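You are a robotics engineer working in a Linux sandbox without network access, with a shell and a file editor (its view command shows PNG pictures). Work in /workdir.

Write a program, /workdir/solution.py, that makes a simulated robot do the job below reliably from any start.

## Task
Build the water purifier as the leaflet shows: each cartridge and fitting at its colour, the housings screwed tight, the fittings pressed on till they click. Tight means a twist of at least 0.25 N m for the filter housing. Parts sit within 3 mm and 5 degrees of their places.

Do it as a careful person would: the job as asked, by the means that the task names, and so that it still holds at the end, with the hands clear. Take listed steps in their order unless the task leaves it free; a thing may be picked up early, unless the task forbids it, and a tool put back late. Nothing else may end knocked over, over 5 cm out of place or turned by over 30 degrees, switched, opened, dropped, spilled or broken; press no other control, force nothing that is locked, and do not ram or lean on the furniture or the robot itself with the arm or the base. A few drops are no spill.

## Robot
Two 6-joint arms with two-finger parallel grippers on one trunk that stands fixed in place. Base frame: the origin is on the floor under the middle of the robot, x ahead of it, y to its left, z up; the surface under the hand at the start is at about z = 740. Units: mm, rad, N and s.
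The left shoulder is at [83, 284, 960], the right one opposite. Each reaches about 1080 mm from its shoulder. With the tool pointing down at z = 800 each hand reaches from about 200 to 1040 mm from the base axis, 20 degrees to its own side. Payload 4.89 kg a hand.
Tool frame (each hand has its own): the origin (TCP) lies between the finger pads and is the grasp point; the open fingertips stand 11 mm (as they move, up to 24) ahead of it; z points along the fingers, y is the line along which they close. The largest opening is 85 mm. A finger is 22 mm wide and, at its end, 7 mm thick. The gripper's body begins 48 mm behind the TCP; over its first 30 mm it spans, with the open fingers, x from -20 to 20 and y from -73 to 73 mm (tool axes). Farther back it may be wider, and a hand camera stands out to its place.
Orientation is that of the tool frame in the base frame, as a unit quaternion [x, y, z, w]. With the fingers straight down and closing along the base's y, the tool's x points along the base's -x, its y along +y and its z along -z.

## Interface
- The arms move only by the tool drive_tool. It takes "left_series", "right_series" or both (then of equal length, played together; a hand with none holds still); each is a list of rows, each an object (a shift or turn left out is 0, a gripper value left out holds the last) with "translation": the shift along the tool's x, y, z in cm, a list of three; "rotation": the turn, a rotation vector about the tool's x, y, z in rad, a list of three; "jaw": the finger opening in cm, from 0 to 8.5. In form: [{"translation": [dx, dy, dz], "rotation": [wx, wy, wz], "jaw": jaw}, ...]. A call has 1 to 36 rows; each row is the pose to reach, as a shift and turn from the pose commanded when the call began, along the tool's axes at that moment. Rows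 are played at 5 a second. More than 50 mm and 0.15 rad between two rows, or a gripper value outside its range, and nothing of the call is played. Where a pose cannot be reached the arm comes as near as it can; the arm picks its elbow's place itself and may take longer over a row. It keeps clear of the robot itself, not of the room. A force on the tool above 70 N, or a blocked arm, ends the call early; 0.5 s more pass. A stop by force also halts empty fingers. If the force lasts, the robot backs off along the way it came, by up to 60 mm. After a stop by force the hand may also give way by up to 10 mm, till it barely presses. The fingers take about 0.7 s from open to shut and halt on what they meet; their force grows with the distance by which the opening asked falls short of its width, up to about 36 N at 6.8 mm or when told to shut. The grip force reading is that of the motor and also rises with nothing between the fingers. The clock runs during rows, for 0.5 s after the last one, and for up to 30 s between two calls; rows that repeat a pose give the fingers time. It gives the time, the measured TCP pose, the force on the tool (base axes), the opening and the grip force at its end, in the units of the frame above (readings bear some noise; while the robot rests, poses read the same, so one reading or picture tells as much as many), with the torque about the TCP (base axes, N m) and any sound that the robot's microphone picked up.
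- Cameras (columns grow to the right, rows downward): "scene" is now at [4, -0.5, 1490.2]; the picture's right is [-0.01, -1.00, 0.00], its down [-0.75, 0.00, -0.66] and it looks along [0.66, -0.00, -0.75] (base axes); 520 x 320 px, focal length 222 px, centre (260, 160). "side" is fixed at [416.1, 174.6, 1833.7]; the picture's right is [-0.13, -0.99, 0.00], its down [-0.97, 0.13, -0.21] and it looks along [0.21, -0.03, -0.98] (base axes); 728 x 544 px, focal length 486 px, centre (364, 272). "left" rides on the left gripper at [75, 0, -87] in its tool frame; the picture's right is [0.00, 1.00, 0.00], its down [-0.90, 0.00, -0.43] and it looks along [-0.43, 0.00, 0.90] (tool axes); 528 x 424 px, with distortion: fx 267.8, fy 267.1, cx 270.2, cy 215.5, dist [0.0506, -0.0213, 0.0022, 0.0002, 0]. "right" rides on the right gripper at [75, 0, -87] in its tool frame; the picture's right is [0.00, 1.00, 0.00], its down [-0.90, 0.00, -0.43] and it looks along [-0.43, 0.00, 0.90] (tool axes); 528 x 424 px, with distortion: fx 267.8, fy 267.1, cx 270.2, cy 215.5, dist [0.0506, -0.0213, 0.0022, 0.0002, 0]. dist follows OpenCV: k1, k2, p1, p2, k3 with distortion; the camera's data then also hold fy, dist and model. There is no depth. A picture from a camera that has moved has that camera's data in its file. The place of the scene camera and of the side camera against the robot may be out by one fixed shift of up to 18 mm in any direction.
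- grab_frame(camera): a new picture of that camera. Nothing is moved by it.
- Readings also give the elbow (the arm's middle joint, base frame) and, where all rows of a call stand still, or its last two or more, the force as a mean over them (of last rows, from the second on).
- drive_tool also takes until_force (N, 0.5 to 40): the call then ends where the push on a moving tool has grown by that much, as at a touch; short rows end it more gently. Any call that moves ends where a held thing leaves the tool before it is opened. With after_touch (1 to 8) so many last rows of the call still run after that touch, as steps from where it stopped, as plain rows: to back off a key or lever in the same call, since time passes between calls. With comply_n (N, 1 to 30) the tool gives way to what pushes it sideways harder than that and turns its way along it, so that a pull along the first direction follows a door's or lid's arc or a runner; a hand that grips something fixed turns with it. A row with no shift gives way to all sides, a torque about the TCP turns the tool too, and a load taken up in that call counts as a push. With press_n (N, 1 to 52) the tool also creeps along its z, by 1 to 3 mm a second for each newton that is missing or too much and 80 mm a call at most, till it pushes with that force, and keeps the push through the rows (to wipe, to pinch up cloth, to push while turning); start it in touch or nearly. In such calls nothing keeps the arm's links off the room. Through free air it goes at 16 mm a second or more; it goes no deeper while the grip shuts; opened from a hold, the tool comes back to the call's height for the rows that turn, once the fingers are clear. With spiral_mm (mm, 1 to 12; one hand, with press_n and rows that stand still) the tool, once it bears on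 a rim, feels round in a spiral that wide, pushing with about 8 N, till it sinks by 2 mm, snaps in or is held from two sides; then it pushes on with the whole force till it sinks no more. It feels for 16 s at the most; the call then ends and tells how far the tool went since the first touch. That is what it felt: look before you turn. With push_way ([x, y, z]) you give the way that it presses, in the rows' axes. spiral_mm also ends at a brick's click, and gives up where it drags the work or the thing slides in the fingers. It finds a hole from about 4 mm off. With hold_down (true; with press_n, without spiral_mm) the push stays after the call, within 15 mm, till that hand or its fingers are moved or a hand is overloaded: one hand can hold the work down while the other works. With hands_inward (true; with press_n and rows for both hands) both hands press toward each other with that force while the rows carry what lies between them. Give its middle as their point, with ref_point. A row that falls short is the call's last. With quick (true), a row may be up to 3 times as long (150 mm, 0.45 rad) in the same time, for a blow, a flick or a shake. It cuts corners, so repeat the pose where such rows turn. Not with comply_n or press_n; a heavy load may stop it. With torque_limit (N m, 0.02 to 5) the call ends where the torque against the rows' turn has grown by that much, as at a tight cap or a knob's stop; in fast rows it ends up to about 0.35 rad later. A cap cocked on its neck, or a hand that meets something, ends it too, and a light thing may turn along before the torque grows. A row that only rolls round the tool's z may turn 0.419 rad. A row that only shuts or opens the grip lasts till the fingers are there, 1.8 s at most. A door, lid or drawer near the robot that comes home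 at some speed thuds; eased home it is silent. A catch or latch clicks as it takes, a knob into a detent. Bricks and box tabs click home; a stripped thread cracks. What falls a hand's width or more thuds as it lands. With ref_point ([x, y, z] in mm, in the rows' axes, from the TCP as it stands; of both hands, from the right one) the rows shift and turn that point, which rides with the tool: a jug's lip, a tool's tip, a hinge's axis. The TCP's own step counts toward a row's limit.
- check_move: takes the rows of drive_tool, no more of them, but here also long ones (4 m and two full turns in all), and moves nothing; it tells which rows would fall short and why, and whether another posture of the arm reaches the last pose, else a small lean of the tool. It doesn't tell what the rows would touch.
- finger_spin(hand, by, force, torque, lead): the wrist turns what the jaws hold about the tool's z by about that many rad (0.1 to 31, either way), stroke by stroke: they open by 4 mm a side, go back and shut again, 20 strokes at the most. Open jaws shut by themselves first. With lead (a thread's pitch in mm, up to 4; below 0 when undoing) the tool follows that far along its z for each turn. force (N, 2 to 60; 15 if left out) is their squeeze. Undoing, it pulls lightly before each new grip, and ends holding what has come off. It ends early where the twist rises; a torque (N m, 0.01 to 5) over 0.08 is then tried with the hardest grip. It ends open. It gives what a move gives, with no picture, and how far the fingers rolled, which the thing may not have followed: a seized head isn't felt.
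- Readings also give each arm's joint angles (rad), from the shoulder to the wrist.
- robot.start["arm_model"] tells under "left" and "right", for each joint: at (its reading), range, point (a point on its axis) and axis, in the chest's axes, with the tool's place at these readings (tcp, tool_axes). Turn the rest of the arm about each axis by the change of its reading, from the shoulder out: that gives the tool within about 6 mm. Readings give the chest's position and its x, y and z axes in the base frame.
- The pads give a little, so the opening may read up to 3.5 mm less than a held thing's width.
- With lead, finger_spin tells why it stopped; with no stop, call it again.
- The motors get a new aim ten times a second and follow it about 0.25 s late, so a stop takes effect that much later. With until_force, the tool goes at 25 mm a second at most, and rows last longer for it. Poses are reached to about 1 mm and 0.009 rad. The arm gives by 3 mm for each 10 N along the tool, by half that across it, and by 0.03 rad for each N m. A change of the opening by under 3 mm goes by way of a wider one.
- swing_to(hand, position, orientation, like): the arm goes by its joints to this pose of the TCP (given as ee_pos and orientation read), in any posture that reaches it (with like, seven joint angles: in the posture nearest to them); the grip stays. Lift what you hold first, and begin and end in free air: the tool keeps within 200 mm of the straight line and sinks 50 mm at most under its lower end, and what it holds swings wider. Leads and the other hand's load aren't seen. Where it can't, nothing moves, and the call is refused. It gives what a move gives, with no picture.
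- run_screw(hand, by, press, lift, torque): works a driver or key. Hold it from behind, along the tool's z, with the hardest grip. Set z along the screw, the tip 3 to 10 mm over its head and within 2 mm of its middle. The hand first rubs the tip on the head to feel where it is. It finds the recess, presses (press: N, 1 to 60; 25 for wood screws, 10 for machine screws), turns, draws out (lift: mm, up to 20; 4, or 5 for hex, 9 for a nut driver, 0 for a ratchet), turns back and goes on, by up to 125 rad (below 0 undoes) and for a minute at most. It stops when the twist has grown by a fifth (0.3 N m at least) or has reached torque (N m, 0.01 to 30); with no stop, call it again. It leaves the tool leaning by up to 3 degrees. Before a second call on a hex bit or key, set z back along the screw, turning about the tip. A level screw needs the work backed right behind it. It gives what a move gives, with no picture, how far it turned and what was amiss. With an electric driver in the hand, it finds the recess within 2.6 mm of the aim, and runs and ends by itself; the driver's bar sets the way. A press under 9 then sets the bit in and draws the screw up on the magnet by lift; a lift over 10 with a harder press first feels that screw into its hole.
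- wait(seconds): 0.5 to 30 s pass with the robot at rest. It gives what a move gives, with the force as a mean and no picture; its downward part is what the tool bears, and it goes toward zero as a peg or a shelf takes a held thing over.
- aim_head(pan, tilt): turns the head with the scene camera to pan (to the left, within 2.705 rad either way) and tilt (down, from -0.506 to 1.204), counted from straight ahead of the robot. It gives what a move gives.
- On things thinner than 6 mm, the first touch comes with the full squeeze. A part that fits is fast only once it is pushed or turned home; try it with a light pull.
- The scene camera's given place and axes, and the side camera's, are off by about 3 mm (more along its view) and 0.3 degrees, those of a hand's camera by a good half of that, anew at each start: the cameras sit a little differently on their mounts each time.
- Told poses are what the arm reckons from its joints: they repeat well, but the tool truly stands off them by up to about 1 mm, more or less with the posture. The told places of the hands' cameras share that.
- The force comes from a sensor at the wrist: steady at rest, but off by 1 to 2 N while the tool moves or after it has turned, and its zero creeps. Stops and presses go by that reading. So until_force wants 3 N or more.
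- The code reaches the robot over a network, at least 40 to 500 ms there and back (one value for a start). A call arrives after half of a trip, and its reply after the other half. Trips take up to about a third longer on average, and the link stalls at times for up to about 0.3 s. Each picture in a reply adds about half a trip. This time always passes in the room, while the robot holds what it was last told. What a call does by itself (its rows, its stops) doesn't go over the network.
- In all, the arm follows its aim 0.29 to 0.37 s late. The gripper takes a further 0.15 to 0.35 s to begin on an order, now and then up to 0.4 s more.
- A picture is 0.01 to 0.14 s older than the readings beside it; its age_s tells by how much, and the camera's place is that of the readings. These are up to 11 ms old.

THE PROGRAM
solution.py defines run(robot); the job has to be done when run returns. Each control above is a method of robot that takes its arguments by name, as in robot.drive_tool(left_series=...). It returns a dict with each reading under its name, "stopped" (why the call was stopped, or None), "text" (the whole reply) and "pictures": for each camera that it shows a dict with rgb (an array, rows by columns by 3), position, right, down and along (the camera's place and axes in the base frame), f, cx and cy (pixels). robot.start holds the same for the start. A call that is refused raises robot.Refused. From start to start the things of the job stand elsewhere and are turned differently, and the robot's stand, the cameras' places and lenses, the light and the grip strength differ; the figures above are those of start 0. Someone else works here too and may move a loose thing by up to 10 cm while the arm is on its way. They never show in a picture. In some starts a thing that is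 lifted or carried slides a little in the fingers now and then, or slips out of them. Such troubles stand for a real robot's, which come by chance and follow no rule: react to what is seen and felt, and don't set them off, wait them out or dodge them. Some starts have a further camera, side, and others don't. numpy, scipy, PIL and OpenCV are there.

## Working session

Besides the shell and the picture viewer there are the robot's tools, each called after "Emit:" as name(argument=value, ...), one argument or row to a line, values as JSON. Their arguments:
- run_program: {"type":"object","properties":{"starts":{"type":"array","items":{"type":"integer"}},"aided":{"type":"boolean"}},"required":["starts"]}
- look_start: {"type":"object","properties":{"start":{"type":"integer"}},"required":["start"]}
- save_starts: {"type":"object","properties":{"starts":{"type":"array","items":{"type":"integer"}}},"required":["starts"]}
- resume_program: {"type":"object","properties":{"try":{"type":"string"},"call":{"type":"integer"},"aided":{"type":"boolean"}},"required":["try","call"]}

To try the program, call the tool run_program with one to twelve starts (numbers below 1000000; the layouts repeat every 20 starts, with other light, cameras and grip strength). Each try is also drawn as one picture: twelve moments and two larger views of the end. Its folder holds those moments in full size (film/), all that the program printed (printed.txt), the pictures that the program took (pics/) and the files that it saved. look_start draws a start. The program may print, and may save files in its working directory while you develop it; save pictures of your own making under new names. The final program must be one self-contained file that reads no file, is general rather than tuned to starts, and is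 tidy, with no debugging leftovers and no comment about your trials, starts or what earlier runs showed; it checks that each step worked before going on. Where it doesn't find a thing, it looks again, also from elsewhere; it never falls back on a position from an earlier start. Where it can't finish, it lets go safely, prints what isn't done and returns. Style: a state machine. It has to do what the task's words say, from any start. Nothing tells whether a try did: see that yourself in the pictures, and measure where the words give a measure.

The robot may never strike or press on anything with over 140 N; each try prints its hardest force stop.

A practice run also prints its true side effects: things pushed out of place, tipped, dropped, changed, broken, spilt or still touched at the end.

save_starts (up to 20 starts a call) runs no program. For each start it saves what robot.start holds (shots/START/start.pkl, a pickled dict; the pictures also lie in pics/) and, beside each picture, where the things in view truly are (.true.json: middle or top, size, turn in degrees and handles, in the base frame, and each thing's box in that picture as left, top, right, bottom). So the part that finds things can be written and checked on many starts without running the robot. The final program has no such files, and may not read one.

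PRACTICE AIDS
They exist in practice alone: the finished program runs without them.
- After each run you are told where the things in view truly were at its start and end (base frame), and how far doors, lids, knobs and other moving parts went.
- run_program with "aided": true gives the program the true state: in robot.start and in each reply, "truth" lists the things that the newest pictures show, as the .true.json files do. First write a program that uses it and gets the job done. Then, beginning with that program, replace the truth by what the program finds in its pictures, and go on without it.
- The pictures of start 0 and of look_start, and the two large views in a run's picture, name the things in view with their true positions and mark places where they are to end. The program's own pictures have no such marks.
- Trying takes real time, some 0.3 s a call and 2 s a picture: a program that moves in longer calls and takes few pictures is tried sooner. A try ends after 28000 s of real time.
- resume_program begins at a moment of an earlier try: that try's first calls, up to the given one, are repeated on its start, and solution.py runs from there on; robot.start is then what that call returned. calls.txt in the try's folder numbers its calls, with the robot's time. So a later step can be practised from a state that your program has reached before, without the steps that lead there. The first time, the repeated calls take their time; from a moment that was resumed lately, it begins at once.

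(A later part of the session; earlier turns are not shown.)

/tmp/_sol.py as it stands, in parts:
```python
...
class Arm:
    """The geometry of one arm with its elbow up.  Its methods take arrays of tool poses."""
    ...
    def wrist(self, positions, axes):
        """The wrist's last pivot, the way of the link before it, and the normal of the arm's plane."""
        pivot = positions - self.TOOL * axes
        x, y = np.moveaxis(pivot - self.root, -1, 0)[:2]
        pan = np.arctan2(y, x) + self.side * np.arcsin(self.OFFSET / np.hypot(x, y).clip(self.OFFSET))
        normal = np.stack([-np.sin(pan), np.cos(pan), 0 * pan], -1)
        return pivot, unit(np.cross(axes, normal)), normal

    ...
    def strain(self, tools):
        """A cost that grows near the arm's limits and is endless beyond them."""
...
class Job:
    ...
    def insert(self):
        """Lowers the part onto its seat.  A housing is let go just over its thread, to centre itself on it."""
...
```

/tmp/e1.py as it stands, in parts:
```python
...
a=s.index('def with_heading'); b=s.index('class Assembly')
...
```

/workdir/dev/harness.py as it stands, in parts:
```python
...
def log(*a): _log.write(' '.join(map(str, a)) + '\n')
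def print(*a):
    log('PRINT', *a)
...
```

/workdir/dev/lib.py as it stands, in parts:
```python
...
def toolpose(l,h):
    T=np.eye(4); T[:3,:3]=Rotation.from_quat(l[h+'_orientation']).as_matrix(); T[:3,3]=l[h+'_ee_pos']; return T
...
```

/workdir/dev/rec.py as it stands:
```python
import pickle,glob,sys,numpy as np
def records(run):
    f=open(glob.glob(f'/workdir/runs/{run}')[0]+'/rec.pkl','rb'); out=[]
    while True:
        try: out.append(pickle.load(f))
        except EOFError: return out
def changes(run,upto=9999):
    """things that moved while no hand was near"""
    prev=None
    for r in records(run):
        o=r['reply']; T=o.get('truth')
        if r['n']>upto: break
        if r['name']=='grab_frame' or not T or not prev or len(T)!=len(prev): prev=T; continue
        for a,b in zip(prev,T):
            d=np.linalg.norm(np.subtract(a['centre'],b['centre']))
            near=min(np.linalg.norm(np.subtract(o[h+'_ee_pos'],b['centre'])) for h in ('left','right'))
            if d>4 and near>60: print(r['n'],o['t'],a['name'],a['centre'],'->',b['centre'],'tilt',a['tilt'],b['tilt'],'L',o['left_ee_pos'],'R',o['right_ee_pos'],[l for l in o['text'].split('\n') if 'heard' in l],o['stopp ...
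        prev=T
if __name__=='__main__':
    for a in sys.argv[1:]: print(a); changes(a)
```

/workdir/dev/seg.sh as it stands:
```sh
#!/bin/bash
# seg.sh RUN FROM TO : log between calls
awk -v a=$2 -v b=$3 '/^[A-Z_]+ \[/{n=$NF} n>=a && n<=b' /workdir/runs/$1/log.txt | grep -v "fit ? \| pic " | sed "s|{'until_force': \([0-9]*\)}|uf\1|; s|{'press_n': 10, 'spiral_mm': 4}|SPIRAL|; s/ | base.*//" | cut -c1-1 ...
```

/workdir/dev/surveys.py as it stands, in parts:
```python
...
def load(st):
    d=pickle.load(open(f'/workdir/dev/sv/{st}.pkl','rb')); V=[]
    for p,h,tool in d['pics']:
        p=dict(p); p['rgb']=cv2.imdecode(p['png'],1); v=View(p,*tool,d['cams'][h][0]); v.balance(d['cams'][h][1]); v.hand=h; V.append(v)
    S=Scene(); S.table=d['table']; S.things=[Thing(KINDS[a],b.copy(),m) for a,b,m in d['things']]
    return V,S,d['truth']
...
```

View /workdir/pics/a.png

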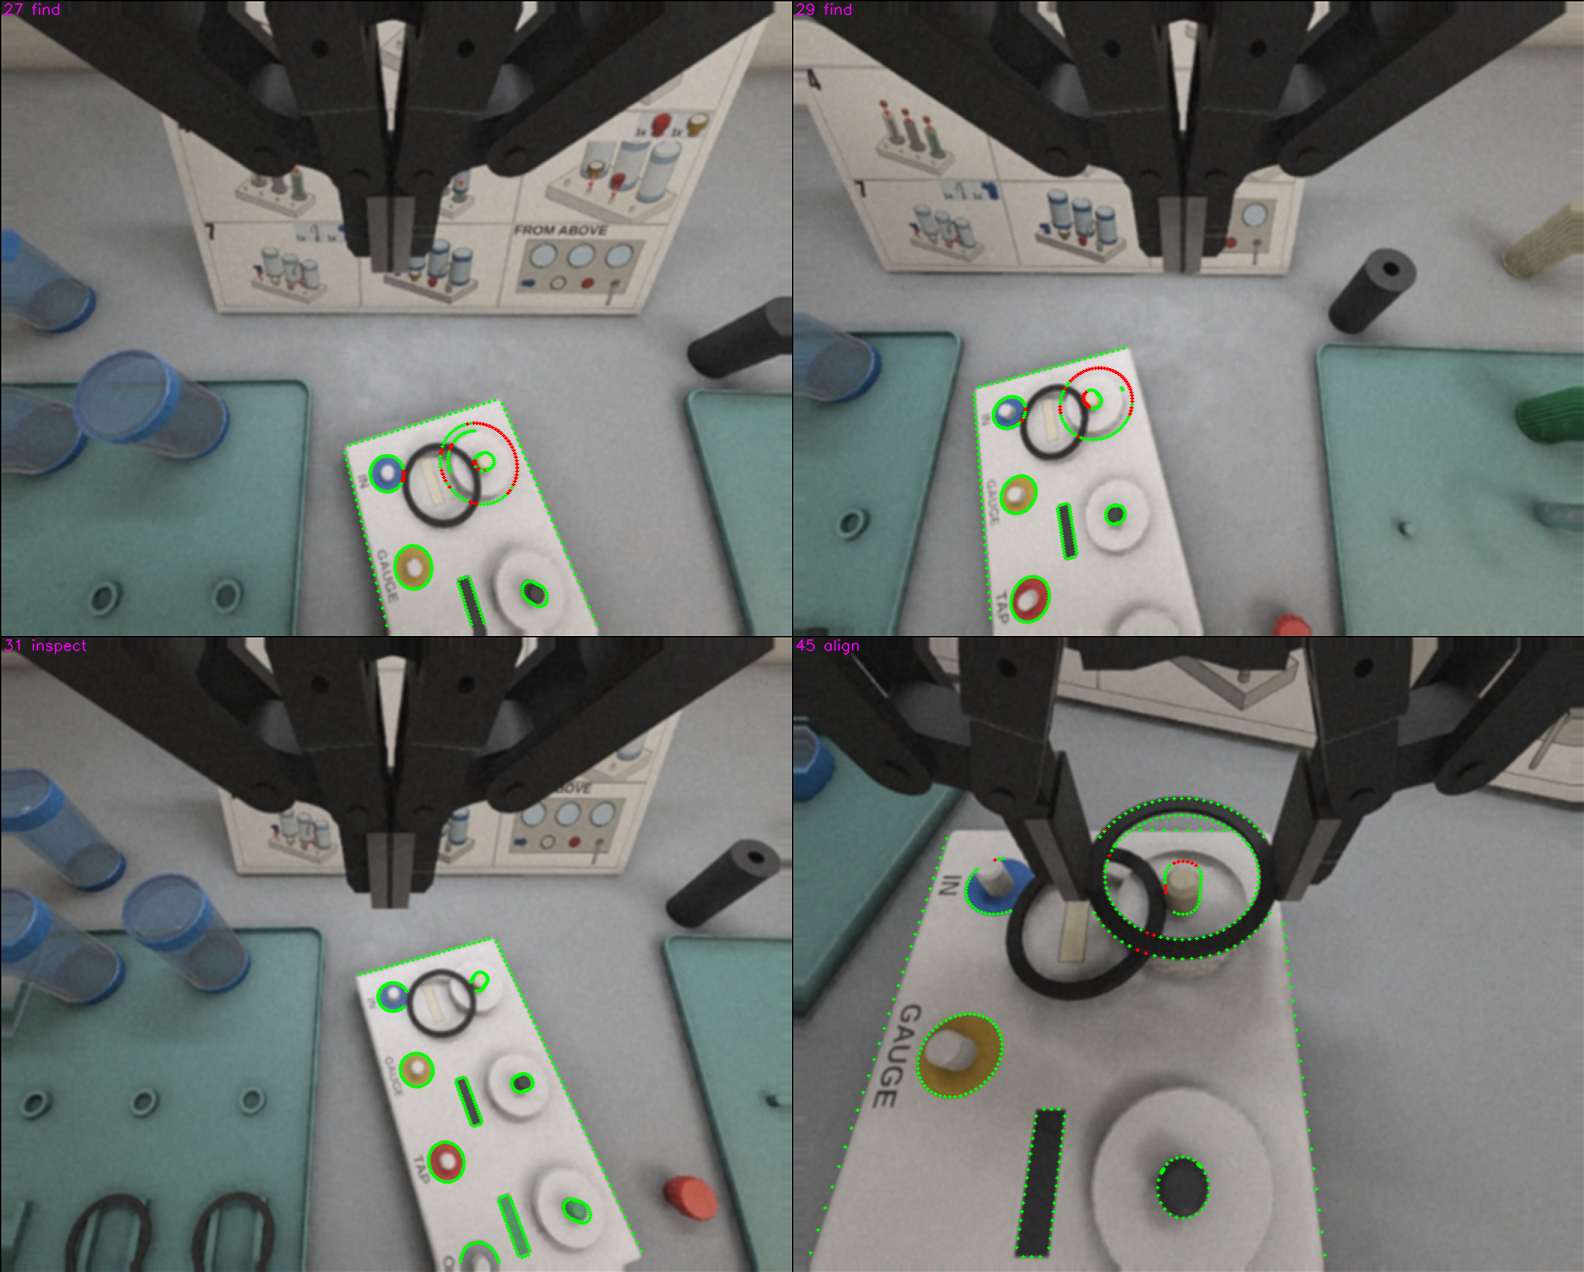

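```bash
cd /workdir; bash dev/seg.sh 021_start71 176 196 | cut -c1-150; bash dev/seg.sh 021_start75 176 224 | cut -c1-150 | grep -v '^  [0-9]'
```

```text
CHOOSE [top bung] call 176
    plan left top bung at [511.7 129.6 750.2] cost 31.5 w23.5 lean 45/45 DETOUR [620.8 -75.2 751.8] cpu 11.2
AIM [top bung] call 176
  177 t353 l 9  p[566.6 157.4 920.6] r-2.02 F[-1.7  0.1 -0.1] Tz0.14 w35.2 g0  
      fit top bung v1 w2 d[-0. -0.  0.] r[0. 0. 0.] q0.94
      fit top bung v1 w2 d[-0.  0.  0.] r[0. 0. 0.] q0.94
      fit top bung v1 w2 d[ 0. -0.  0.] r[0. 0. 0.] q0.93
  179 t355 l 6  p[521.1 168.4 789.3] r-2.05 F[-1.9  0.9  0.4] Tz0.18 w35.2 g0  
      fit top bung v2 w2 d[-0.  0.  0.] r[0. 0. 0.] q0.91
      fit top bung v2 w2 d[ 0. -0.  0.] r[0. 0. 0.] q0.91
      fit top bung v1 w2 d[0. 0. 0.] r[0. 0. 0.] q0.00
    => ERR[-0.4  0.2  0.2] tilt 180/180
FIND [top bung] call 180
  181 t360 l 16  p[ 556.7  198.  1020. ] r0.17 F[ 6.   0.2 -4.3] Tz-0.01 w35.2 g0  
  183 t362 l 5  p[ 511.5   58.8 1020.4] r0.44 F[ 6.1  0.6 -4.3] Tz0.0 w35.2 g0  
    => ERR[-0.4  0.2  0.2] tilt 180/180
CHOOSE [top bung] call 184
    plan left top bung at [511.8 129.8 750.2] cost 31.9 w23.5 lean 45/45 DETOUR [620.8 -75.2 751.8] cpu 11.4
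AIM [top bung] call 184
  185 t380 l 16  p[565.9 157.3 919.4] r-2.02 F[-2.2  0.3  0.4] Tz0.19 w35.2 g0  
      fit top bung v1 w2 d[-0.  0.  0.] r[0. 0. 0.] q0.91
      fit top bung v1 w2 d[ 0. -0.  0.] r[0. 0. 0.] q0.91
      fit top bung v1 w2 d[ 0. -0.  0.] r[0. 0. 0.] q0.91
  187 t382 l 6  p[521.9 168.5 790.3] r-2.06 F[-2.8  0.3  0.3] Tz0.26 w35.2 g0  
      fit top bung v2 w2 d[-0. -0.  0.] r[0. 0. 0.] q0.89
      fit top bung v2 w2 d[-0.  0.  0.] r[0. 0. 0.] q0.89
      fit top bung v1 w2 d[0. 0. 0.] r[0. 0. 0.] q0.00
    => ERR[-0.9  0.4  0.2] tilt 180/180
FIND [top bung] call 188
  189 t386 l 16  p[ 555.7  198.2 1020.3] r0.17 F[ 6.   0.1 -4.5] Tz-0.01 w35.2 g0  
  191 t388 l 5  p[ 511.2   59.9 1019.1] r0.44 F[ 6.8  0.7 -4.4] Tz-0.02 w35.2 g0  
    => ERR[-0.9  0.4  0.2] tilt 180/180
CHOOSE [top bung] call 192
    plan left top bung at [511.6 129.5 750.2] cost 32.0 w23.5 lean 45/45 DETOUR [620.8 -75.2 751.8] cpu 11.3
AIM [top bung] call 192
  193 t406 l 16  p[565.5 156.8 920.4] r-2.02 F[-2.2  0.5  0.4] Tz0.18 w35.2 g0  
      fit top bung v1 w2 d[-0. -0.  0.] r[0. 0. 0.] q0.92
      fit top bung v1 w2 d[0. 0. 0.] r[0. 0. 0.] q0.92
      fit top bung v1 w2 d[0. 0. 0.] r[0. 0. 0.] q0.92
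  195 t409 l 6  p[522.3 167.9 790. ] r-2.05 F[-1.4  0.1  0.2] Tz0.11 w35.2 g0  
      fit top bung v2 w2 d[-0. -0.  0.] r[0. 0. 0.] q0.90
      fit top bung v2 w2 d[0. 0. 0.] r[0. 0. 0.] q0.90
      fit top bung v1 w2 d[0. 0. 0.] r[0. 0. 0.] q0.00
    => ERR[-1.  -0.1  0.2] tilt 180/180
FIND [top bung] call 196
  197 t413 l 16  p[ 554.1  198.3 1020. ] r0.17 F[ 5.7  0.1 -4.5] Tz-0.02 w35.2 g0  
  199 t415 l 5  p[ 511.2   58.7 1020.6] r0.44 F[ 5.7  0.6 -3.8] Tz-0.03 w35.2 g0  
    => ERR[-1.  -0.1  0.2] tilt 180/180
CHOOSE [top bung] call 176
    plan left top bung at [619.2 -81.6 742.6] cost 9.1 w23.5 lean 9/20 mount [ 542.9 -151.2  864. ] cpu 5.6
AIM [top bung] call 176
      fit top bung v1 w2 d[ 0. -0.  0.] r[-0. -0. -0.] q0.83
      fit top bung v1 w2 d[0. 0. 0.] r[-0. -0. -0.] q0.83
      fit top bung v1 w2 d[-0.  0.  0.] r[-0. -0. -0.] q0.83
    => ERR[0.9 0.2 0.9] tilt 13/180
CHOOSE [top bung] call 178
    plan left top bung at [617.9 -79.8 750.9] cost 8.6 w23.5 lean 9/20 mount [ 542.9 -151.2  864. ] cpu 0.8
AIM [top bung] call 178
      fit top bung v1 w2 d[-0.  0.  0.] r[0. 0. 0.] q0.91
      fit top bung v1 w2 d[ 0. -0.  0.] r[0. 0. 0.] q0.91
      fit top bung v1 w2 d[-0.  0.  0.] r[0. 0. 0.] q0.92
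    => ERR[-1.2  0.5  0.2] tilt 180/180
CHOOSE [top bung] call 180
    plan right top bung at [615.8 -79.5 750.2] cost 26.9 w23.5 lean 45/45 DETOUR [652.  -93.8 751.8] cpu 13.0
AIM [top bung] call 180
      fit top bung v1 w2 d[-0.3 -1.1  0. ] r[0. 0. 0.] q1.00
      fit top bung v1 w2 d[ 0. -0.  0.] r[0. 0. 0.] q0.99
      fit top bung v2 w2 d[-0.  -0.1  0. ] r[0. 0. 0.] q0.78
      fit top bung v2 w2 d[0. 0. 0.] r[0. 0. 0.] q0.78
      fit top bung v2 w5 d[ 1.2 -1.   2.6] r[ 6.3 12.4 -0. ] q0.95
      fit top bung v1 w2 d[0.  0.1 0. ] r[ 0.  0. -0.] q0.97
    => ERR[ 1.2 -1.1  2.8] tilt 166/180
CHOOSE [top bung] call 187
    plan right top bung at [618.2 -81.1 752.8] cost 29.7 w23.5 lean 33/60 DETOUR [400.   50.2 751.8] cpu 9.6
AIM [top bung] call 187
      fit top bung v1 w2 d[-0.  0.  0.] r[ 0.  0. -0.] q0.80
      fit top bung v1 w2 d[0. 0. 0.] r[ 0.  0. -0.] q0.80
      fit top bung v1 w2 d[ 0. -0.  0.] r[ 0.  0. -0.] q0.80
      fit top bung v2 w2 d[-0. -0.  0.] r[0. 0. 0.] q0.85
      fit top bung v2 w2 d[0. 0. 0.] r[0. 0. 0.] q0.85
      fit top bung v1 w2 d[0.2 0.  0. ] r[0. 0. 0.] q0.85
    => ERR[-0.7 -0.6  0.5] tilt 180/180
GRASP [top bung] call 191
    => ERR[-0.6 -0.8  1. ] tilt 180/180
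LIFT [top bung] call 193
    => ERR[-0.4 -1.4  0.4] tilt 180/180
CARRY [top bung] call 194
    => ERR[ 0.2  0.6 -0.9] tilt 90/90
ALIGN [top bung] call 197
      fit top bung v2 w1 d[ 0.  -0.4  0.7] r[0. 0. 0.] q0.79
      fit top bung v2 w1 d[-0.  0. -0.] r[0. 0. 0.] q0.79
      fit top bung v2 w3 d[-0.  -0.7 -1.4] r[ 1.1  0.  -0. ] q0.82
    => ERR[0.2 0.4 0.1] tilt 90/90
SET_DOWN [top bung] call 199
    => ERR[ 2.9  1.  -0. ] tilt 90/90
CHOOSE [top bung] call 202
    plan right top bung at [399.9  41.  752. ] cost 15.6 w23.5 lean 45/45 DETOUR [400. -20. 740.] cpu 6.4
AIM [top bung] call 202
      fit top bung v1 w3 d[0. 0. 0.] r[ 0. -0.  0.] q0.00
      fit top bung v1 w3 d[0. 0. 0.] r[ 0. -0.  0.] q0.00
      fit top bung v1 w3 d[0. 0. 0.] r[ 0. -0.  0.] q0.00
    => ERR[ 2.9  1.  -0. ] tilt 90/90
FIND [top bung] call 205
    => ERR[ 2.9  1.  -0. ] tilt 90/90
CHOOSE [top bung] call 209
    plan left top bung at [399.4  36.4 751.8] cost 15.7 w23.5 lean 45/45 DETOUR [400. -32. 740.] cpu 6.3
AIM [top bung] call 209
      fit top bung v1 w3 d[ 0.1 -0.1  0. ] r[-0.   0.  -1.1] q0.79
      fit top bung v1 w3 d[ 0. -0.  0.] r[ 0.   0.  -0.1] q0.79
      fit top bung v1 w3 d[ 0. -0.  0.] r[ 0.  -0.  -0.2] q0.79
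    => ERR[ 2.7 -1.6 -2.3] tilt 56/90
CHOOSE [top bung] call 212
    plan left top bung at [399.7  38.4 749.7] cost 10.1 w23.5 lean 56/0 mount [ 543.6 -153.1  864. ] cpu 6.1
AIM [top bung] call 212
      fit top bung v1 w3 d[0. 0. 0.] r[ 0.  0. -0.] q0.00
      fit top bung v1 w3 d[0. 0. 0.] r[ 0.  0. -0.] q0.00
      fit top bung v1 w3 d[0. 0. 0.] r[ 0.  0. -0.] q0.00
    => ERR[ 2.7 -1.6 -2.3] tilt 56/90
FIND [top bung] call 214
    => ERR[ 2.7 -1.6 -2.3] tilt 56/90
CHOOSE [top bung] call 218
    plan left top bung at [397.8  40.3 751.8] cost 15.4 w23.5 lean 45/45 DETOUR [400. -32. 740.] cpu 6.6
AIM [top bung] call 218
      fit top bung v1 w3 d[0. 0. 0.] r[0. 0. 0.] q0.00
      fit top bung v1 w3 d[0. 0. 0.] r[0. 0. 0.] q0.00
      fit top bung v1 w3 d[0. 0. 0.] r[0. 0. 0.] q0.00
    => ERR[ 0.8  0.3 -0.2] tilt 90/90
FIND [top bung] call 220
    => ERR[ 0.8  0.3 -0.2] tilt 90/90
SEARCH [top bung] call 224
```

```bash
cd /workdir; python dev/pic.py 021_start71 178 180; cp pics/a.png pics/b.png; python dev/pic.py 021_start75 205 214; python -c "
import cv2,numpy as np
cv2.imwrite('pics/a.png',cv2.resize(np.vstack([cv2.imread('pics/b.png'),cv2.imread('pics/a.png')]),None,fx=.7,fy=.7,interpolation=cv2.INTER_AREA))"; bash dev/seg.sh 021_start71 552 617 | cut -c1-150 | grep -v '^  [0-9]' | grep -v "fit .* v. w3 d\[ *-*0\.[01 ]* *-*0\.[01 ]* .*q0.[6-9]" | head -90
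```

```text
FIND [inlet elbow] call 552
    => ERR[14.   7.4  4.5] tilt 0/90 yaw -111.1/-114.0
CHOOSE [inlet elbow] call 557
    plan right inlet elbow at [ 512.1 -136.2  747.3] cost 20.3 w35.0 lean 0/0 DETOUR [611.7 -61.3 757.9] cpu 2.9
AIM [inlet elbow] call 557
    => ERR[ 0.1 -6.5  3.2] tilt 76/90 yaw 157.7/-114.0
CHOOSE [inlet elbow] call 560
    plan right inlet elbow at [ 513.1 -136.5  759.2] cost 14.6 w18.5 lean 31/45 DETOUR [616. -68. 740.] cpu 2.7
AIM [inlet elbow] call 560
      fit inlet elbow v1 w3 d[2.3 1.3 0. ] r[0.  0.  2.9] q0.76
      fit inlet elbow v2 w3 d[-0.   0.3  0. ] r[-0.  -0.  -0.1] q0.46
      fit inlet elbow v2 w3 d[0. 0. 0.] r[0. 0. 0.] q0.46
      fit inlet elbow v2 w6 d[ -4.2   1.2 -13.6] r[3.6 8.2 1. ] q0.78
    => ERR[-1.1 -5.3  4. ] tilt 85/90 yaw 167.7/-114.0
GRASP [inlet elbow] call 565
PRINT grasp: the fingers did not get the inlet elbow
RECOVER [inlet elbow] call 569
    => ERR[-0.7 -4.7  8.4] tilt 85/90 yaw 168.8/-112.0
FIND [inlet elbow] call 571
    => ERR[-0.7 -4.7  8.4] tilt 85/90 yaw 168.8/-112.0
CHOOSE [inlet elbow] call 575
    plan right inlet elbow at [ 512.3 -129.4  752.8] cost 14.7 w32.4 lean 46/45 DETOUR [508. -68. 740.] cpu 2.7
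AIM [inlet elbow] call 575
    => ERR[ 1.7  0.7 -3.2] tilt 90/90 yaw -112.4/-112.0
CHOOSE [inlet elbow] call 578
    plan right inlet elbow at [ 514.7 -129.3  752.8] cost 19.7 w32.4 lean 46/45 DETOUR [436. -32. 740.] cpu 2.7
AIM [inlet elbow] call 578
      fit inlet elbow v1 w3 d[0. 0. 0.] r[-0.  0. -0.] q0.57
      fit inlet elbow v1 w3 d[0. 0. 0.] r[-0.  0. -0.] q0.57
      fit inlet elbow v1 w3 d[-0.  0.  0.] r[-0.  -0.   0.1] q0.57
      fit inlet elbow v2 w3 d[0.2 0.1 0. ] r[ 0.  -0.  -1.1] q0.71
      fit inlet elbow v2 w6 d[-0.2 -0.3  3.3] r[ 23.6 -11.3   1.5] q0.82
      fit inlet elbow v1 w3 d[-0.7  0.3  0. ] r[-0.  -0.  -0.2] q0.70
    => ERR[ 1.7  0.5 -3.2] tilt 90/90 yaw -112.3/-112.0
CHOOSE [inlet elbow] call 583
    plan right inlet elbow at [ 514.7 -129.5  752.8] cost 14.6 w32.4 lean 46/45 DETOUR [436. -32. 740.] cpu 2.2
AIM [inlet elbow] call 583
      fit inlet elbow v1 w3 d[0. 0. 0.] r[-0. -0.  0.] q0.00
      fit inlet elbow v1 w3 d[0. 0. 0.] r[-0. -0.  0.] q0.00
      fit inlet elbow v1 w3 d[0. 0. 0.] r[-0. -0.  0.] q0.00
    => ERR[ 1.7  0.5 -3.2] tilt 90/90 yaw -112.3/-112.0
FIND [inlet elbow] call 585
    => ERR[ 1.7  0.5 -3.2] tilt 90/90 yaw -112.3/-112.0
SEARCH [inlet elbow] call 589
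CHOOSE [inlet elbow] call 602
    plan left inlet elbow at [ 508.  -129.4  756.3] cost 11.8 w18.5 lean 5/45 DETOUR [436.  -8. 740.] cpu 2.3
AIM [inlet elbow] call 602
      fit inlet elbow v1 w3 d[ 0.2 -0.1  0. ] r[-0.   0.  -1.5] q0.74
    => ERR[ 1.3  1.  -3.2] tilt 90/90 yaw -112.7/-112.0
CHOOSE [inlet elbow] call 606
    plan right inlet elbow at [ 514.3 -129.   752.8] cost 19.7 w32.4 lean 46/45 DETOUR [436. -32. 740.] cpu 2.9
AIM [inlet elbow] call 606
      fit inlet elbow v1 w3 d[0. 0. 0.] r[0. 0. 0.] q0.57
      fit inlet elbow v1 w3 d[-0. -0.  0.] r[0. 0. 0.] q0.57
      fit inlet elbow v1 w3 d[-0. -0.  0.] r[-0.  0.  0.] q0.57
      fit inlet elbow v2 w3 d[0.2 0.1 0. ] r[ 0.   0.  -1.2] q0.71
      fit inlet elbow v2 w6 d[-0.3 -0.3  3.2] r[ 24.3 -11.1   1.7] q0.82
      fit inlet elbow v1 w3 d[-0.4  0.1  0. ] r[-0.  0. -0.] q0.70
    => ERR[ 1.7  0.6 -3.2] tilt 90/90 yaw -112.3/-112.0
CHOOSE [inlet elbow] call 611
    plan right inlet elbow at [ 514.7 -129.4  752.8] cost 14.5 w32.4 lean 46/45 DETOUR [436. -32. 740.] cpu 2.6
AIM [inlet elbow] call 611
      fit inlet elbow v1 w3 d[0. 0. 0.] r[-0.  0.  0.] q0.00
      fit inlet elbow v1 w3 d[0. 0. 0.] r[-0.  0.  0.] q0.00
      fit inlet elbow v1 w3 d[0. 0. 0.] r[-0.  0.  0.] q0.00
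    => ERR[ 1.7  0.6 -3.2] tilt 90/90 yaw -112.3/-112.0
FIND [inlet elbow] call 613
    => ERR[ 1.7  0.6 -3.2] tilt 90/90 yaw -112.3/-112.0
SEARCH [inlet elbow] call 617
```

View /workdir/pics/a.png

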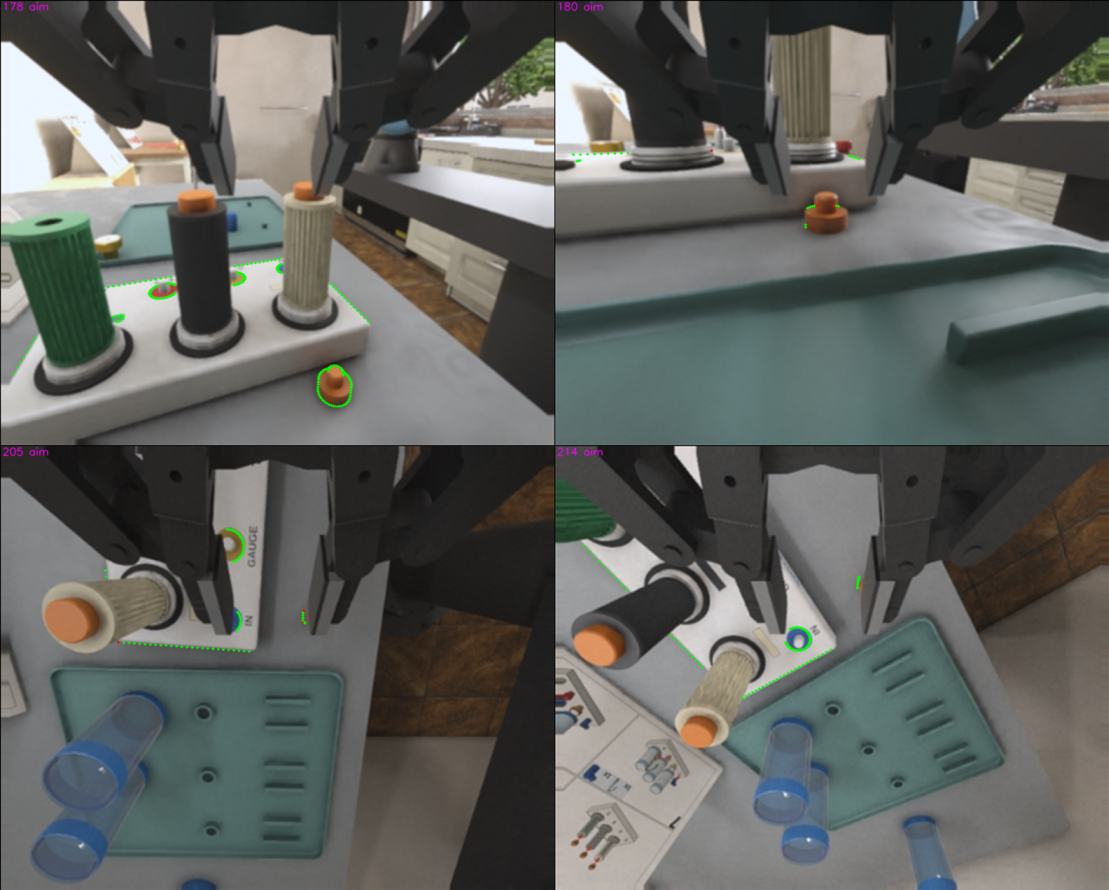

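```bash
cd /workdir; bash dev/seg.sh 021_start76 433 478 | cut -c1-150 | grep -v '^  [0-9]' | grep -v "fit .* v. w3 d\[ *-*0\.[01 ]* *-*0\.[01 ]* .*q0.[6-9]" | head -60;  bash dev/seg.sh 021_start73 477 512 | cut -c1-160
```

```text
FIND [inlet elbow] call 433
    => ERR[54.5 69.7  0.4] tilt 0/110 yaw -11.4/-89.0
CHOOSE [inlet elbow] call 437
    plan right inlet elbow at [ 379.1 -199.8  757.1] cost 16.3 w25.0 lean 0/0 DETOUR [ 480.7 -121.8  760.4] cpu 4.0
AIM [inlet elbow] call 437
      fit inlet elbow v2 w6 d[ 0.5  0.2 -1. ] r[ 9.   5.9 -3.2] q0.89
    => ERR[-0.3 -0.3  1.3] tilt 105/110 yaw -86.0/-89.0
GRASP [inlet elbow] call 442
    => ERR[ 0.3 -0.1  2.5] tilt 106/108 yaw -86.3/-76.0
LIFT [inlet elbow] call 444
    => ERR[ 0.6 -0.1  3.8] tilt 106/108 yaw -86.2/-74.0
CARRY [inlet elbow] call 445
    => ERR[1.2 0.1 3. ] tilt 105/108 yaw -85.7/-73.0
ALIGN [inlet elbow] call 447
      fit inlet elbow v2 w1 d[-0.6 -0.2 -0. ] r[ 0. -0.  0.] q0.20
      fit inlet elbow v2 w1 d[-0.6 -0.2 -0. ] r[ 0. -0.  0.] q0.21
      fit inlet elbow v2 w4 d[ 5.2  1.4 -9.6] r[ 0.8 -8.9  0.5] q0.35
    => ERR[ 0.9 -0.1  3.6] tilt 105/108 yaw -85.7/-73.0
SET_DOWN [inlet elbow] call 449
    => ERR[4.4 3.1 5.4] tilt 105/90 yaw -86.2/-77.0
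CHOOSE [inlet elbow] call 452
    plan right inlet elbow at [ 496.4 -115.9  754.4] cost 14.7 w25.0 lean 0/0 DETOUR [ 468.6 -121.7  760.3] cpu 4.5
AIM [inlet elbow] call 452
    => ERR[-0.9  0.3  0.9] tilt 90/90 yaw -75.2/-77.0
CHOOSE [inlet elbow] call 454
    plan right inlet elbow at [ 491.1 -118.7  749.9] cost 13.5 w18.0 lean 0/0 DETOUR [ 649.9 -114.9  749.9] cpu 6.7
AIM [inlet elbow] call 454
      fit inlet elbow v2 w6 d[ 0.   0.2 -1.1] r[-3.8  0.3 -0.4] q0.80
    => ERR[-0.7  0.1  0.9] tilt 90/90 yaw -74.5/-77.0
GRASP [inlet elbow] call 459
    => ERR[-0.1  0.6  0.9] tilt 90/90 yaw -74.6/-90.0
LIFT [inlet elbow] call 461
    => ERR[-0.1  0.6  1.4] tilt 90/90 yaw -74.6/-90.0
CARRY [inlet elbow] call 462
    => ERR[-0.6  0.5  1.3] tilt 90/90 yaw -75.1/-91.0
ALIGN [inlet elbow] call 464
      fit inlet elbow v2 w1 d[ 0.   0.6 -0. ] r[ 0.  0. -0.] q0.13
      fit inlet elbow v2 w1 d[-0.  -3.7  0. ] r[ 0.  0. -0.] q0.17
      fit inlet elbow v2 w4 d[-0.  -2.4  1.9] r[-19.3  -2.2   0.1] q0.28
    => ERR[-0.4  0.2  1.4] tilt 90/90 yaw -75.5/-91.0
SET_DOWN [inlet elbow] call 466
    => ERR[-0.1  0.3  0.7] tilt 90/90 yaw -74.8/-91.0
CHOOSE [inlet elbow] call 469
    plan right inlet elbow at [ 663.9 -103.7  749.7] cost 12.8 w18.0 lean 0/0 DETOUR [ 650.  -114.9  750. ] cpu 12.3
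AIM [inlet elbow] call 469
      fit inlet elbow v2 w6 d[-0.1  0.6 -1.9] r[-0.4  5.2  0.7] q0.89
    => ERR[-0.1 -0.3  0.7] tilt 90/90 yaw -89.4/-91.0
GRASP [inlet elbow] call 473
    => ERR[1.1 1.3 0. ] tilt 90/90 yaw -89.5/-108.0
LIFT [inlet elbow] call 475
    => ERR[0.7 1.  0.6] tilt 90/90 yaw -89.5/-108.0
CARRY [inlet elbow] call 476
    => ERR[ 0.3  1.7 -0.2] tilt 90/89 yaw -74.7/-93.0
ALIGN [inlet elbow] call 478
      fit inlet elbow v2 w1 d[-0.   1.2  0. ] r[-0.  0. -0.] q0.13
      fit inlet elbow v2 w1 d[-0.   0.2  0. ] r[-0.  0. -0.] q0.13
      fit inlet elbow v2 w4 d[-0.  -3.5  3.4] r[-18.8  -2.7  -0. ] q0.29
    => ERR[-0.2  1.1  0.7] tilt 90/89 yaw -74.8/-93.0
FIND [spout] call 477
  478 t972 r 15  p[ 542.4 -310.8 1020.4] r-0.05 F[-1.5 -0.3  0.2] Tz0.0 w0.0 g19  
  480 t973 r 5  p[ 497.5 -451.4 1020.2] r-0.38 F[-0.7  0.3 -0.2] Tz0.0 w0.0 g18  
    => 
CHOOSE [spout] call 481
    plan right spout at [ 454.7 -401.8  751.1] cost 11.5 w19 lean 30/60 mount [ 459.8 -141.7  772. ] cpu 0.0
AIM [spout] call 481
  482 t978 r 1 jaw31  p[ 497.7 -451.2 1020.2] r-0.38 F[-1.1  0.5  0.4] Tz0.01 w30.8 g0  
  483 t983 r 22  p[ 454.7 -429.3  916. ] r2.13 F[0.  0.4 0.7] Tz-0.02 w30.8 g0  
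  485 t985 r 3  p[ 436.9 -386.5  840.4] r2.25 F[0.2 0.7 0.2] Tz-0.03 w30.8 g0  
    => 
GRASP [spout] call 486
  487 t992 r 32 uf6 p[ 473.4 -368.1  772.2] r2.39 F[-0.3  0.5  0.5] Tz-0.05 w30.8 g0  
  488 t994 r 1 jaw0  p[ 473.4 -368.   772.2] r2.39 F[-0.2  0.5  0.2] Tz-0.04 w18.9 g23  
    => 
LIFT [spout] call 488
  489 t995 r 4  p[ 473.1 -368.   807.2] r2.39 F[ 0.5 -0.3 -0.6] Tz0.02 w18.9 g23  
    => 
CARRY [spout] call 489
  490 t1002 r 28  p[ 443.  -153.   956.5] r0.33 F[-0.5 -1.  -1.9] Tz0.1 w18.9 g23  
  491 t1003 r 4  p[ 441.6 -142.9  946.5] r0.25 F[-0.6 -0.9 -1.6] Tz0.09 w18.9 g23  
    => 
ALIGN [spout] call 492
  493 t1006 r 4  p[ 441.7 -142.8  833.8] r0.24 F[-0.7 -0.6 -1.9] Tz0.07 w18.9 g23  
      fit spout v2 w1 d[0.9 0.1 1.5] r[-0. -0.  0.] q0.77
      fit spout v2 w1 d[0. 0. 0.] r[-0. -0.  0.] q0.77
      fit spout v2 w4 d[-0.9 -0.1 -0.2] r[-0.3  3.3  7.6] q0.86
    => 
INSERT [spout] call 494
  495 t1010 r 15 uf6 p[ 441.6 -143.5  817.8] r0.24 F[ 0.1 -0.1 -0.3] Tz0.0 w18.9 g23  
    => 
PRESS [spout] call 495
  496 t1011 r 5 uf4 p[ 441.5 -143.7  825.9] r0.24 F[ 0.3 -0.1 -1.7] Tz0.0 w18.9 g23  
PRINT press: the spout did not click
RECOVER [spout] call 496
  497 t1013 r wait {'seconds': 1} p[ 441.5 -143.7  825.8] r0.24 F[ 0.3 -0.5 -1.2] Tz0.04 w18.9 g23  
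  498 t1014 r 4 uf15 p[ 441.7 -143.5  831.9] r0.24 F[0.1 0.1 0.2] Tz-0.01 w18.9 g23  
    => 
CARRY [spout] call 498
  499 t1016 r 4  p[ 441.4 -144.   944.8] r0.24 F[-0.3  0.   0.2] Tz0.0 w18.9 g23  
    => 
ALIGN [spout] call 500
  501 t1019 r 4  p[ 440.3 -142.3  831.4] r0.25 F[0.1 0.1 0.7] Tz0.0 w18.9 g23  
      fit spout v2 w1 d[-0. -0. -0.] r[0. 0. 0.] q0.78
      fit spout v2 w1 d[0. 0. 0.] r[0. 0. 0.] q0.78
      fit spout v2 w4 d[-0.7 -0.1 -0.2] r[-0.3  3.2  7.4] q0.87
    => 
INSERT [spout] call 502
  503 t1022 r 14 uf6 p[ 443.3 -142.6  817.9] r0.24 F[ 0.2 -0.1 -0.1] Tz0.01 w18.9 g23  
    => 
PRESS [spout] call 503
  504 t1024 r 5 uf4 p[ 443.  -142.6  825.7] r0.24 F[ 0.   0.  -1.6] Tz-0.01 w18.9 g22  
PRINT press: the spout did not click
RECOVER [spout] call 504
  505 t1026 r wait {'seconds': 1} p[ 443.1 -142.6  825.7] r0.24 F[-0.1  0.1 -1.3] Tz-0.02 w18.9 g23  
  506 t1027 r 4 uf15 p[ 442.9 -142.5  832.5] r0.24 F[-0.1 -0.2 -0.3] Tz0.02 w18.9 g23  
    => 
CARRY [spout] call 506
  507 t1029 r 4  p[ 442.1 -144.5  943.7] r0.24 F[-0.3  0.1 -0.1] Tz-0.02 w18.9 g22  
    => 
ALIGN [spout] call 508
  509 t1032 r 5  p[ 440.7 -141.9  832.4] r0.25 F[-0.2  0.   0.6] Tz0.03 w18.9 g23  
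      fit spout v2 w1 d[0. 0. 0.] r[0. 0. 0.] q0.78
      fit spout v2 w1 d[-0. -0. -0.] r[0. 0. 0.] q0.78
      fit spout v2 w4 d[-0.9 -0.1 -0.2] r[-0.3  3.4  7.2] q0.87
    => 
INSERT [spout] call 510
  511 t1035 r 14 uf6 p[ 441.6 -143.5  818.9] r0.24 F[ 0.1  0.5 -0.5] Tz-0.07 w18.9 g22  
    => 
PRESS [spout] call 511
  512 t1037 r 5 uf4 p[ 441.5 -143.6  827. ] r0.24 F[-0.2 -0.7 -0.7] Tz0.06 w18.9 g23  
PRINT press: the spout did not click
RECOVER [spout] call 512
  513 t1038 r wait {'seconds': 1} p[ 441.5 -143.6  827. ] r0.24 F[-0.7 -0.3 -1. ] Tz0.02 w18.9 g23  
  514 t1040 r 4 uf15 p[ 441.7 -143.7  832. ] r0.24 F[ 0.4  0.4 -0.8] Tz-0.06 w18.9 g22  
    => 
```

```bash
cd /workdir/dev; cat > /tmp/t.py <<'EOF'
import sys; sys.path.insert(0,'/workdir/dev')
from pic import *
R=records('021_start73')
st=pickle.load(open('/workdir/shots/13/start.pkl','rb'))
arm=Arm(np.add(st["chest position"], st["arm_model"]['right']["point"][0]))
print([r for r in st['arm_model']['right']['range']])
for r in R:
    if r['n'] in (490,493,495):
        o=r['reply']; print(r['n'],[l for l in o['text'].split('\n') if not l.startswith(('left','chest','head'))]); T=toolpose(o,'right')
        pv,link,n=arm.wrist(T[:3,3],T[:3,2]); print(pv,link,n,np.linalg.norm(np.cross(pv-100*link-arm.root,n)),arm.strain(T),T[:3,2]@n,arm.root)
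# all short falls in all runs
import re
for f in sorted(glob.glob('/workdir/runs/0[12]*/log.txt')):
    L=open(f).read().split('\n')
    for i,l in enumerate(L):
        if 'fell short' in l: print(f.split('/')[-2],L[i-1][:100],l)
EOF
python /tmp/t.py
```

```text
[[-2.96706, 2.96706], [-1.65806, 1.95477], [0.0, 0.0], [0.03491, 2.86234], [-1.15192, 4.76475], [-2.96706, 2.96706], [-3.05433, 3.05433]]
490 ['t: 1001.5', 'right_ee_pos: [443.0, -153.0, 956.5]', 'right_orientation: [0.008, 0.87, 0.051, 0.49]', 'right_ft_force: [-0.5, -1.0, -1.9]', 'right_wrist_torque: [0.14, -0.6, 0.1]', 'right_width: 18.9', 'right_finger_force: 23.2', 'right_joint angles: [0.496, 0.246, 0.0, 2.599, 3.836, 1.913, 0.33]', 'right_elbow: [147.9, -365.2, 1372.1]', "right joints allow a turn about the tool's z of: [2.618, -3.316]"]
[ 236.4  -172.58 1080.99] [0.48 0.26 0.84] [-0.48  0.88  0.  ] 221.3945842835082 0.28593694201316555 -0.3347388635536115 [  60.1 -420.2  960. ]
493 ['t: 1005.7', 'right_ee_pos: [441.7, -142.8, 833.8]', 'right_orientation: [-0.036, 0.864, 0.019, 0.502]', 'right_ft_force: [-0.7, -0.6, -1.9]', 'right_wrist_torque: [0.08, -0.62, 0.07]', 'right_width: 18.9', 'right_finger_force: 22.6', 'right_joint angles: [0.545, 0.808, 0.0, 2.536, 4.348, 1.97, 0.241]', 'right_elbow: [319.0, -254.9, 1253.0]', "right joints allow a turn about the tool's z of: [2.793, -3.316]"]
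[ 232.14 -159.49  953.67] [0.46 0.28 0.84] [-0.52  0.86  0.  ] 245.70604864928495 0.13641691671404563 -0.3892693473283164 [  60.1 -420.2  960. ]
495 ['t: 1009.5', 'right_ee_pos: [441.6, -143.5, 817.8]', 'right_orientation: [-0.036, 0.866, 0.021, 0.498]', 'right_ft_force: [0.1, -0.1, -0.3]', 'right_wrist_torque: [0.03, 0.03, 0.0]', 'right_width: 18.9', 'right_finger_force: 22.9', 'right_joint angles: [0.539, 0.864, 0.0, 2.524, 4.383, 1.963, 0.243]', 'right_elbow: [333.9, -248.1, 1235.8]', "right hand out of reach, approached as far as the arm can: row 10 (row 10: the arm would meet the robot's body; short by 5.0 mm and 0.0 rad)", "right joints allow a turn about the tool's z of: [2.793, -3.316]"]
[ 233.17 -160.98  939.52] [0.47 0.28 0.84] [-0.51  0.86  0.  ] 249.91586431737315 0.11608221792196674 -0.3790571332239164 [  60.1 -420.2  960. ]
011_start0   178 t322 l 2  p[713.7 130.  979.5] r-0.68 F[-0.3  1.6 10.1] Tz-0.02 w57.1 g29   PRINT carry: the arm fell short of its aim
011_start0   179 t324 l 5  p[ 712.9  129.8 1004.7] r-0.67 F[ 0.1  0.8 -2. ] Tz0.0 w57.1 g29   PRINT recover: the arm fell short of its aim
011_start0   199 t348 l 2  p[712.8 129.4 979.8] r-0.67 F[-1.2  0.8 10.3] Tz-0.03 w57.6 g29   PRINT carry: the arm fell short of its aim
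011_start0   200 t350 l 5  p[ 712.9  129.9 1004.8] r-0.67 F[-0.2  0.3 -1.8] Tz0.0 w57.6 g29   PRINT recover: the arm fell short of its aim
011_start22   169 t334 r 5  p[790.9 -73.5 910.8] r-2.10 F[  0.3  -1.7 -15.2] Tz-0.08 w58.0 g21  heard: thud PRINT recover: the arm fell short of its aim
011_start22   170 t336 r 5  p[791.2 -72.7 945.4] r-2.10 F[ -0.5  -0.5 -15. ] Tz-0.14 w60.1 g22   PRINT recover: the arm fell short of its aim
014_start25   92 t203 l 4  p[437.3 -84.9 840.3] r-2.35 F[ 0.1 -0.2 -1.2] Tz0.0 w30.4 g0   PRINT press: the arm fell short of its aim
017_start34   149 t345 r 3  p[304.5 343.6 947.8] r-1.67 F[-0.5  0.4 -0.3] Tz0.0 w35.3 g0   PRINT aim: the arm fell short of its aim
017_start34   157 t373 r 4  p[306.9 380.7 946.6] r1.22 F[-0.3  1.2  0.9] Tz-0.19 w35.3 g0   PRINT aim: the arm fell short of its aim
017_start34   168 t403 r 2  p[311.  462.8 845.2] r1.33 F[-0.1  1.3  1.2] Tz-0.18 w35.3 g0   PRINT aim: the arm fell short of its aim
017_start34   170 t406 r 24  p[311.4 452.8 850.1] r1.32 F[-0.3  1.3  0.6] Tz-0.17 w35.3 g0   PRINT find: the arm fell short of its aim
017_start34   172 t408 r 24  p[311.3 452.8 850.1] r1.32 F[-0.2  1.2  0.8] Tz-0.17 w35.3 g0   PRINT find: the arm fell short of its aim
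017_start34   174 t411 r 24  p[311.4 452.8 850.1] r1.32 F[-0.4  1.2  0.7] Tz-0.17 w35.3 g0   PRINT find: the arm fell short of its aim
017_start34   176 t414 r 24  p[311.3 452.8 850.1] r1.32 F[-0.3  1.5  1.1] Tz-0.19 w35.3 g0   PRINT find: the arm fell short of its aim
017_start34   178 t416 r 24  p[311.4 452.8 850.1] r1.32 F[-0.6  1.2  0.9] Tz-0.17 w35.3 g0   PRINT find: the arm fell short of its aim
017_start34   180 t419 r 24  p[311.4 452.8 850.1] r1.32 F[-0.5  1.3  0.4] Tz-0.17 w35.3 g0   PRINT find: the arm fell short of its aim
017_start34   182 t421 r 24  p[311.4 452.8 850.1] r1.32 F[-0.5  1.7  0.4] Tz-0.2 w35.3 g0   PRINT find: the arm fell short of its aim
017_start34   184 t424 r 24  p[311.4 452.8 850.1] r1.32 F[-0.2  1.4  0.8] Tz-0.19 w35.3 g0   PRINT find: the arm fell short of its aim
017_start34   186 t426 r 24  p[311.3 452.8 850.1] r1.32 F[-0.1  1.2  0.5] Tz-0.17 w35.3 g0   PRINT find: the arm fell short of its aim
017_start34   188 t429 r 24  p[311.4 452.8 850.1] r1.32 F[0.  1.2 0.9] Tz-0.18 w35.3 g0   PRINT find: the arm fell short of its aim
017_start34   190 t432 r 24  p[311.3 452.8 850.1] r1.32 F[0.1 1.4 0.6] Tz-0.19 w35.3 g0   PRINT find: the arm fell short of its aim
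017_start34   192 t434 r 24  p[311.3 452.8 850.1] r1.32 F[-0.5  1.2  0.9] Tz-0.18 w35.3 g0   PRINT finish: the arm fell short of its aim
020_start64   144 t302 r 2  p[551.5  94.8 825.4] r-1.13 F[ 3.7  3.2 37.4] Tz-0.04 w58.5 g32   PRINT align: the arm fell short of its aim
```

```bash
cd /workdir; grep -l check_move dev/*.py; grep -h -m3 -A3 "check_move" dev/x*.py | head -30; grep -h "check_move" runs/00*/calls.txt | head -3; grep -h -i "would\|reach" runs/00[2-7]*/printed.txt | cut -c1-260 | sort | uniq -c | sort -rn | head -20
```

```text
dev/x1.py
dev/x6.py
    print(robot.check_move(right_series=[{'translation':[-50,0,0]}]))
    print(robot.check_move(right_series=[{'translation':[5,0,0]}]))
--
        o = R.r.check_move(**{hand.name + '_series': hand.rows(tools)})
        return o['text'].replace('\n', ' | ')[:260]
    travel_together(j.hands, [placed(FINGERS_DOWN, (480, 400, 1000)), placed(FINGERS_DOWN, (450, -450, 1100))])
    for y in (461, 400, 340):
46 58.4 s check_move
47 58.6 s check_move
      1 {'stopped': None, 'text': 'right hand would fall short: row 1 (row 1: joint 3 at its end (1 is at the shoulder); short by 446.0 mm and 0.0 rad; no clear posture reaches the last pose from here)', 'right hand would fall short': 'row 1 (row 1: joint 3 at its end
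      1 {'stopped': None, 'text': 'every row is in reach', 'every row is in reach': '', 'truth': [{'name': 'purifier base', 'centre': [670.0, 44.0, 768.0], 'size': [256.0, 136.0, 57.0], 'yaw': -96.0, 'tilt': 0, 'foot_top_z': [740.0, 797.0]}, {'name': 'sealing ring', '
```

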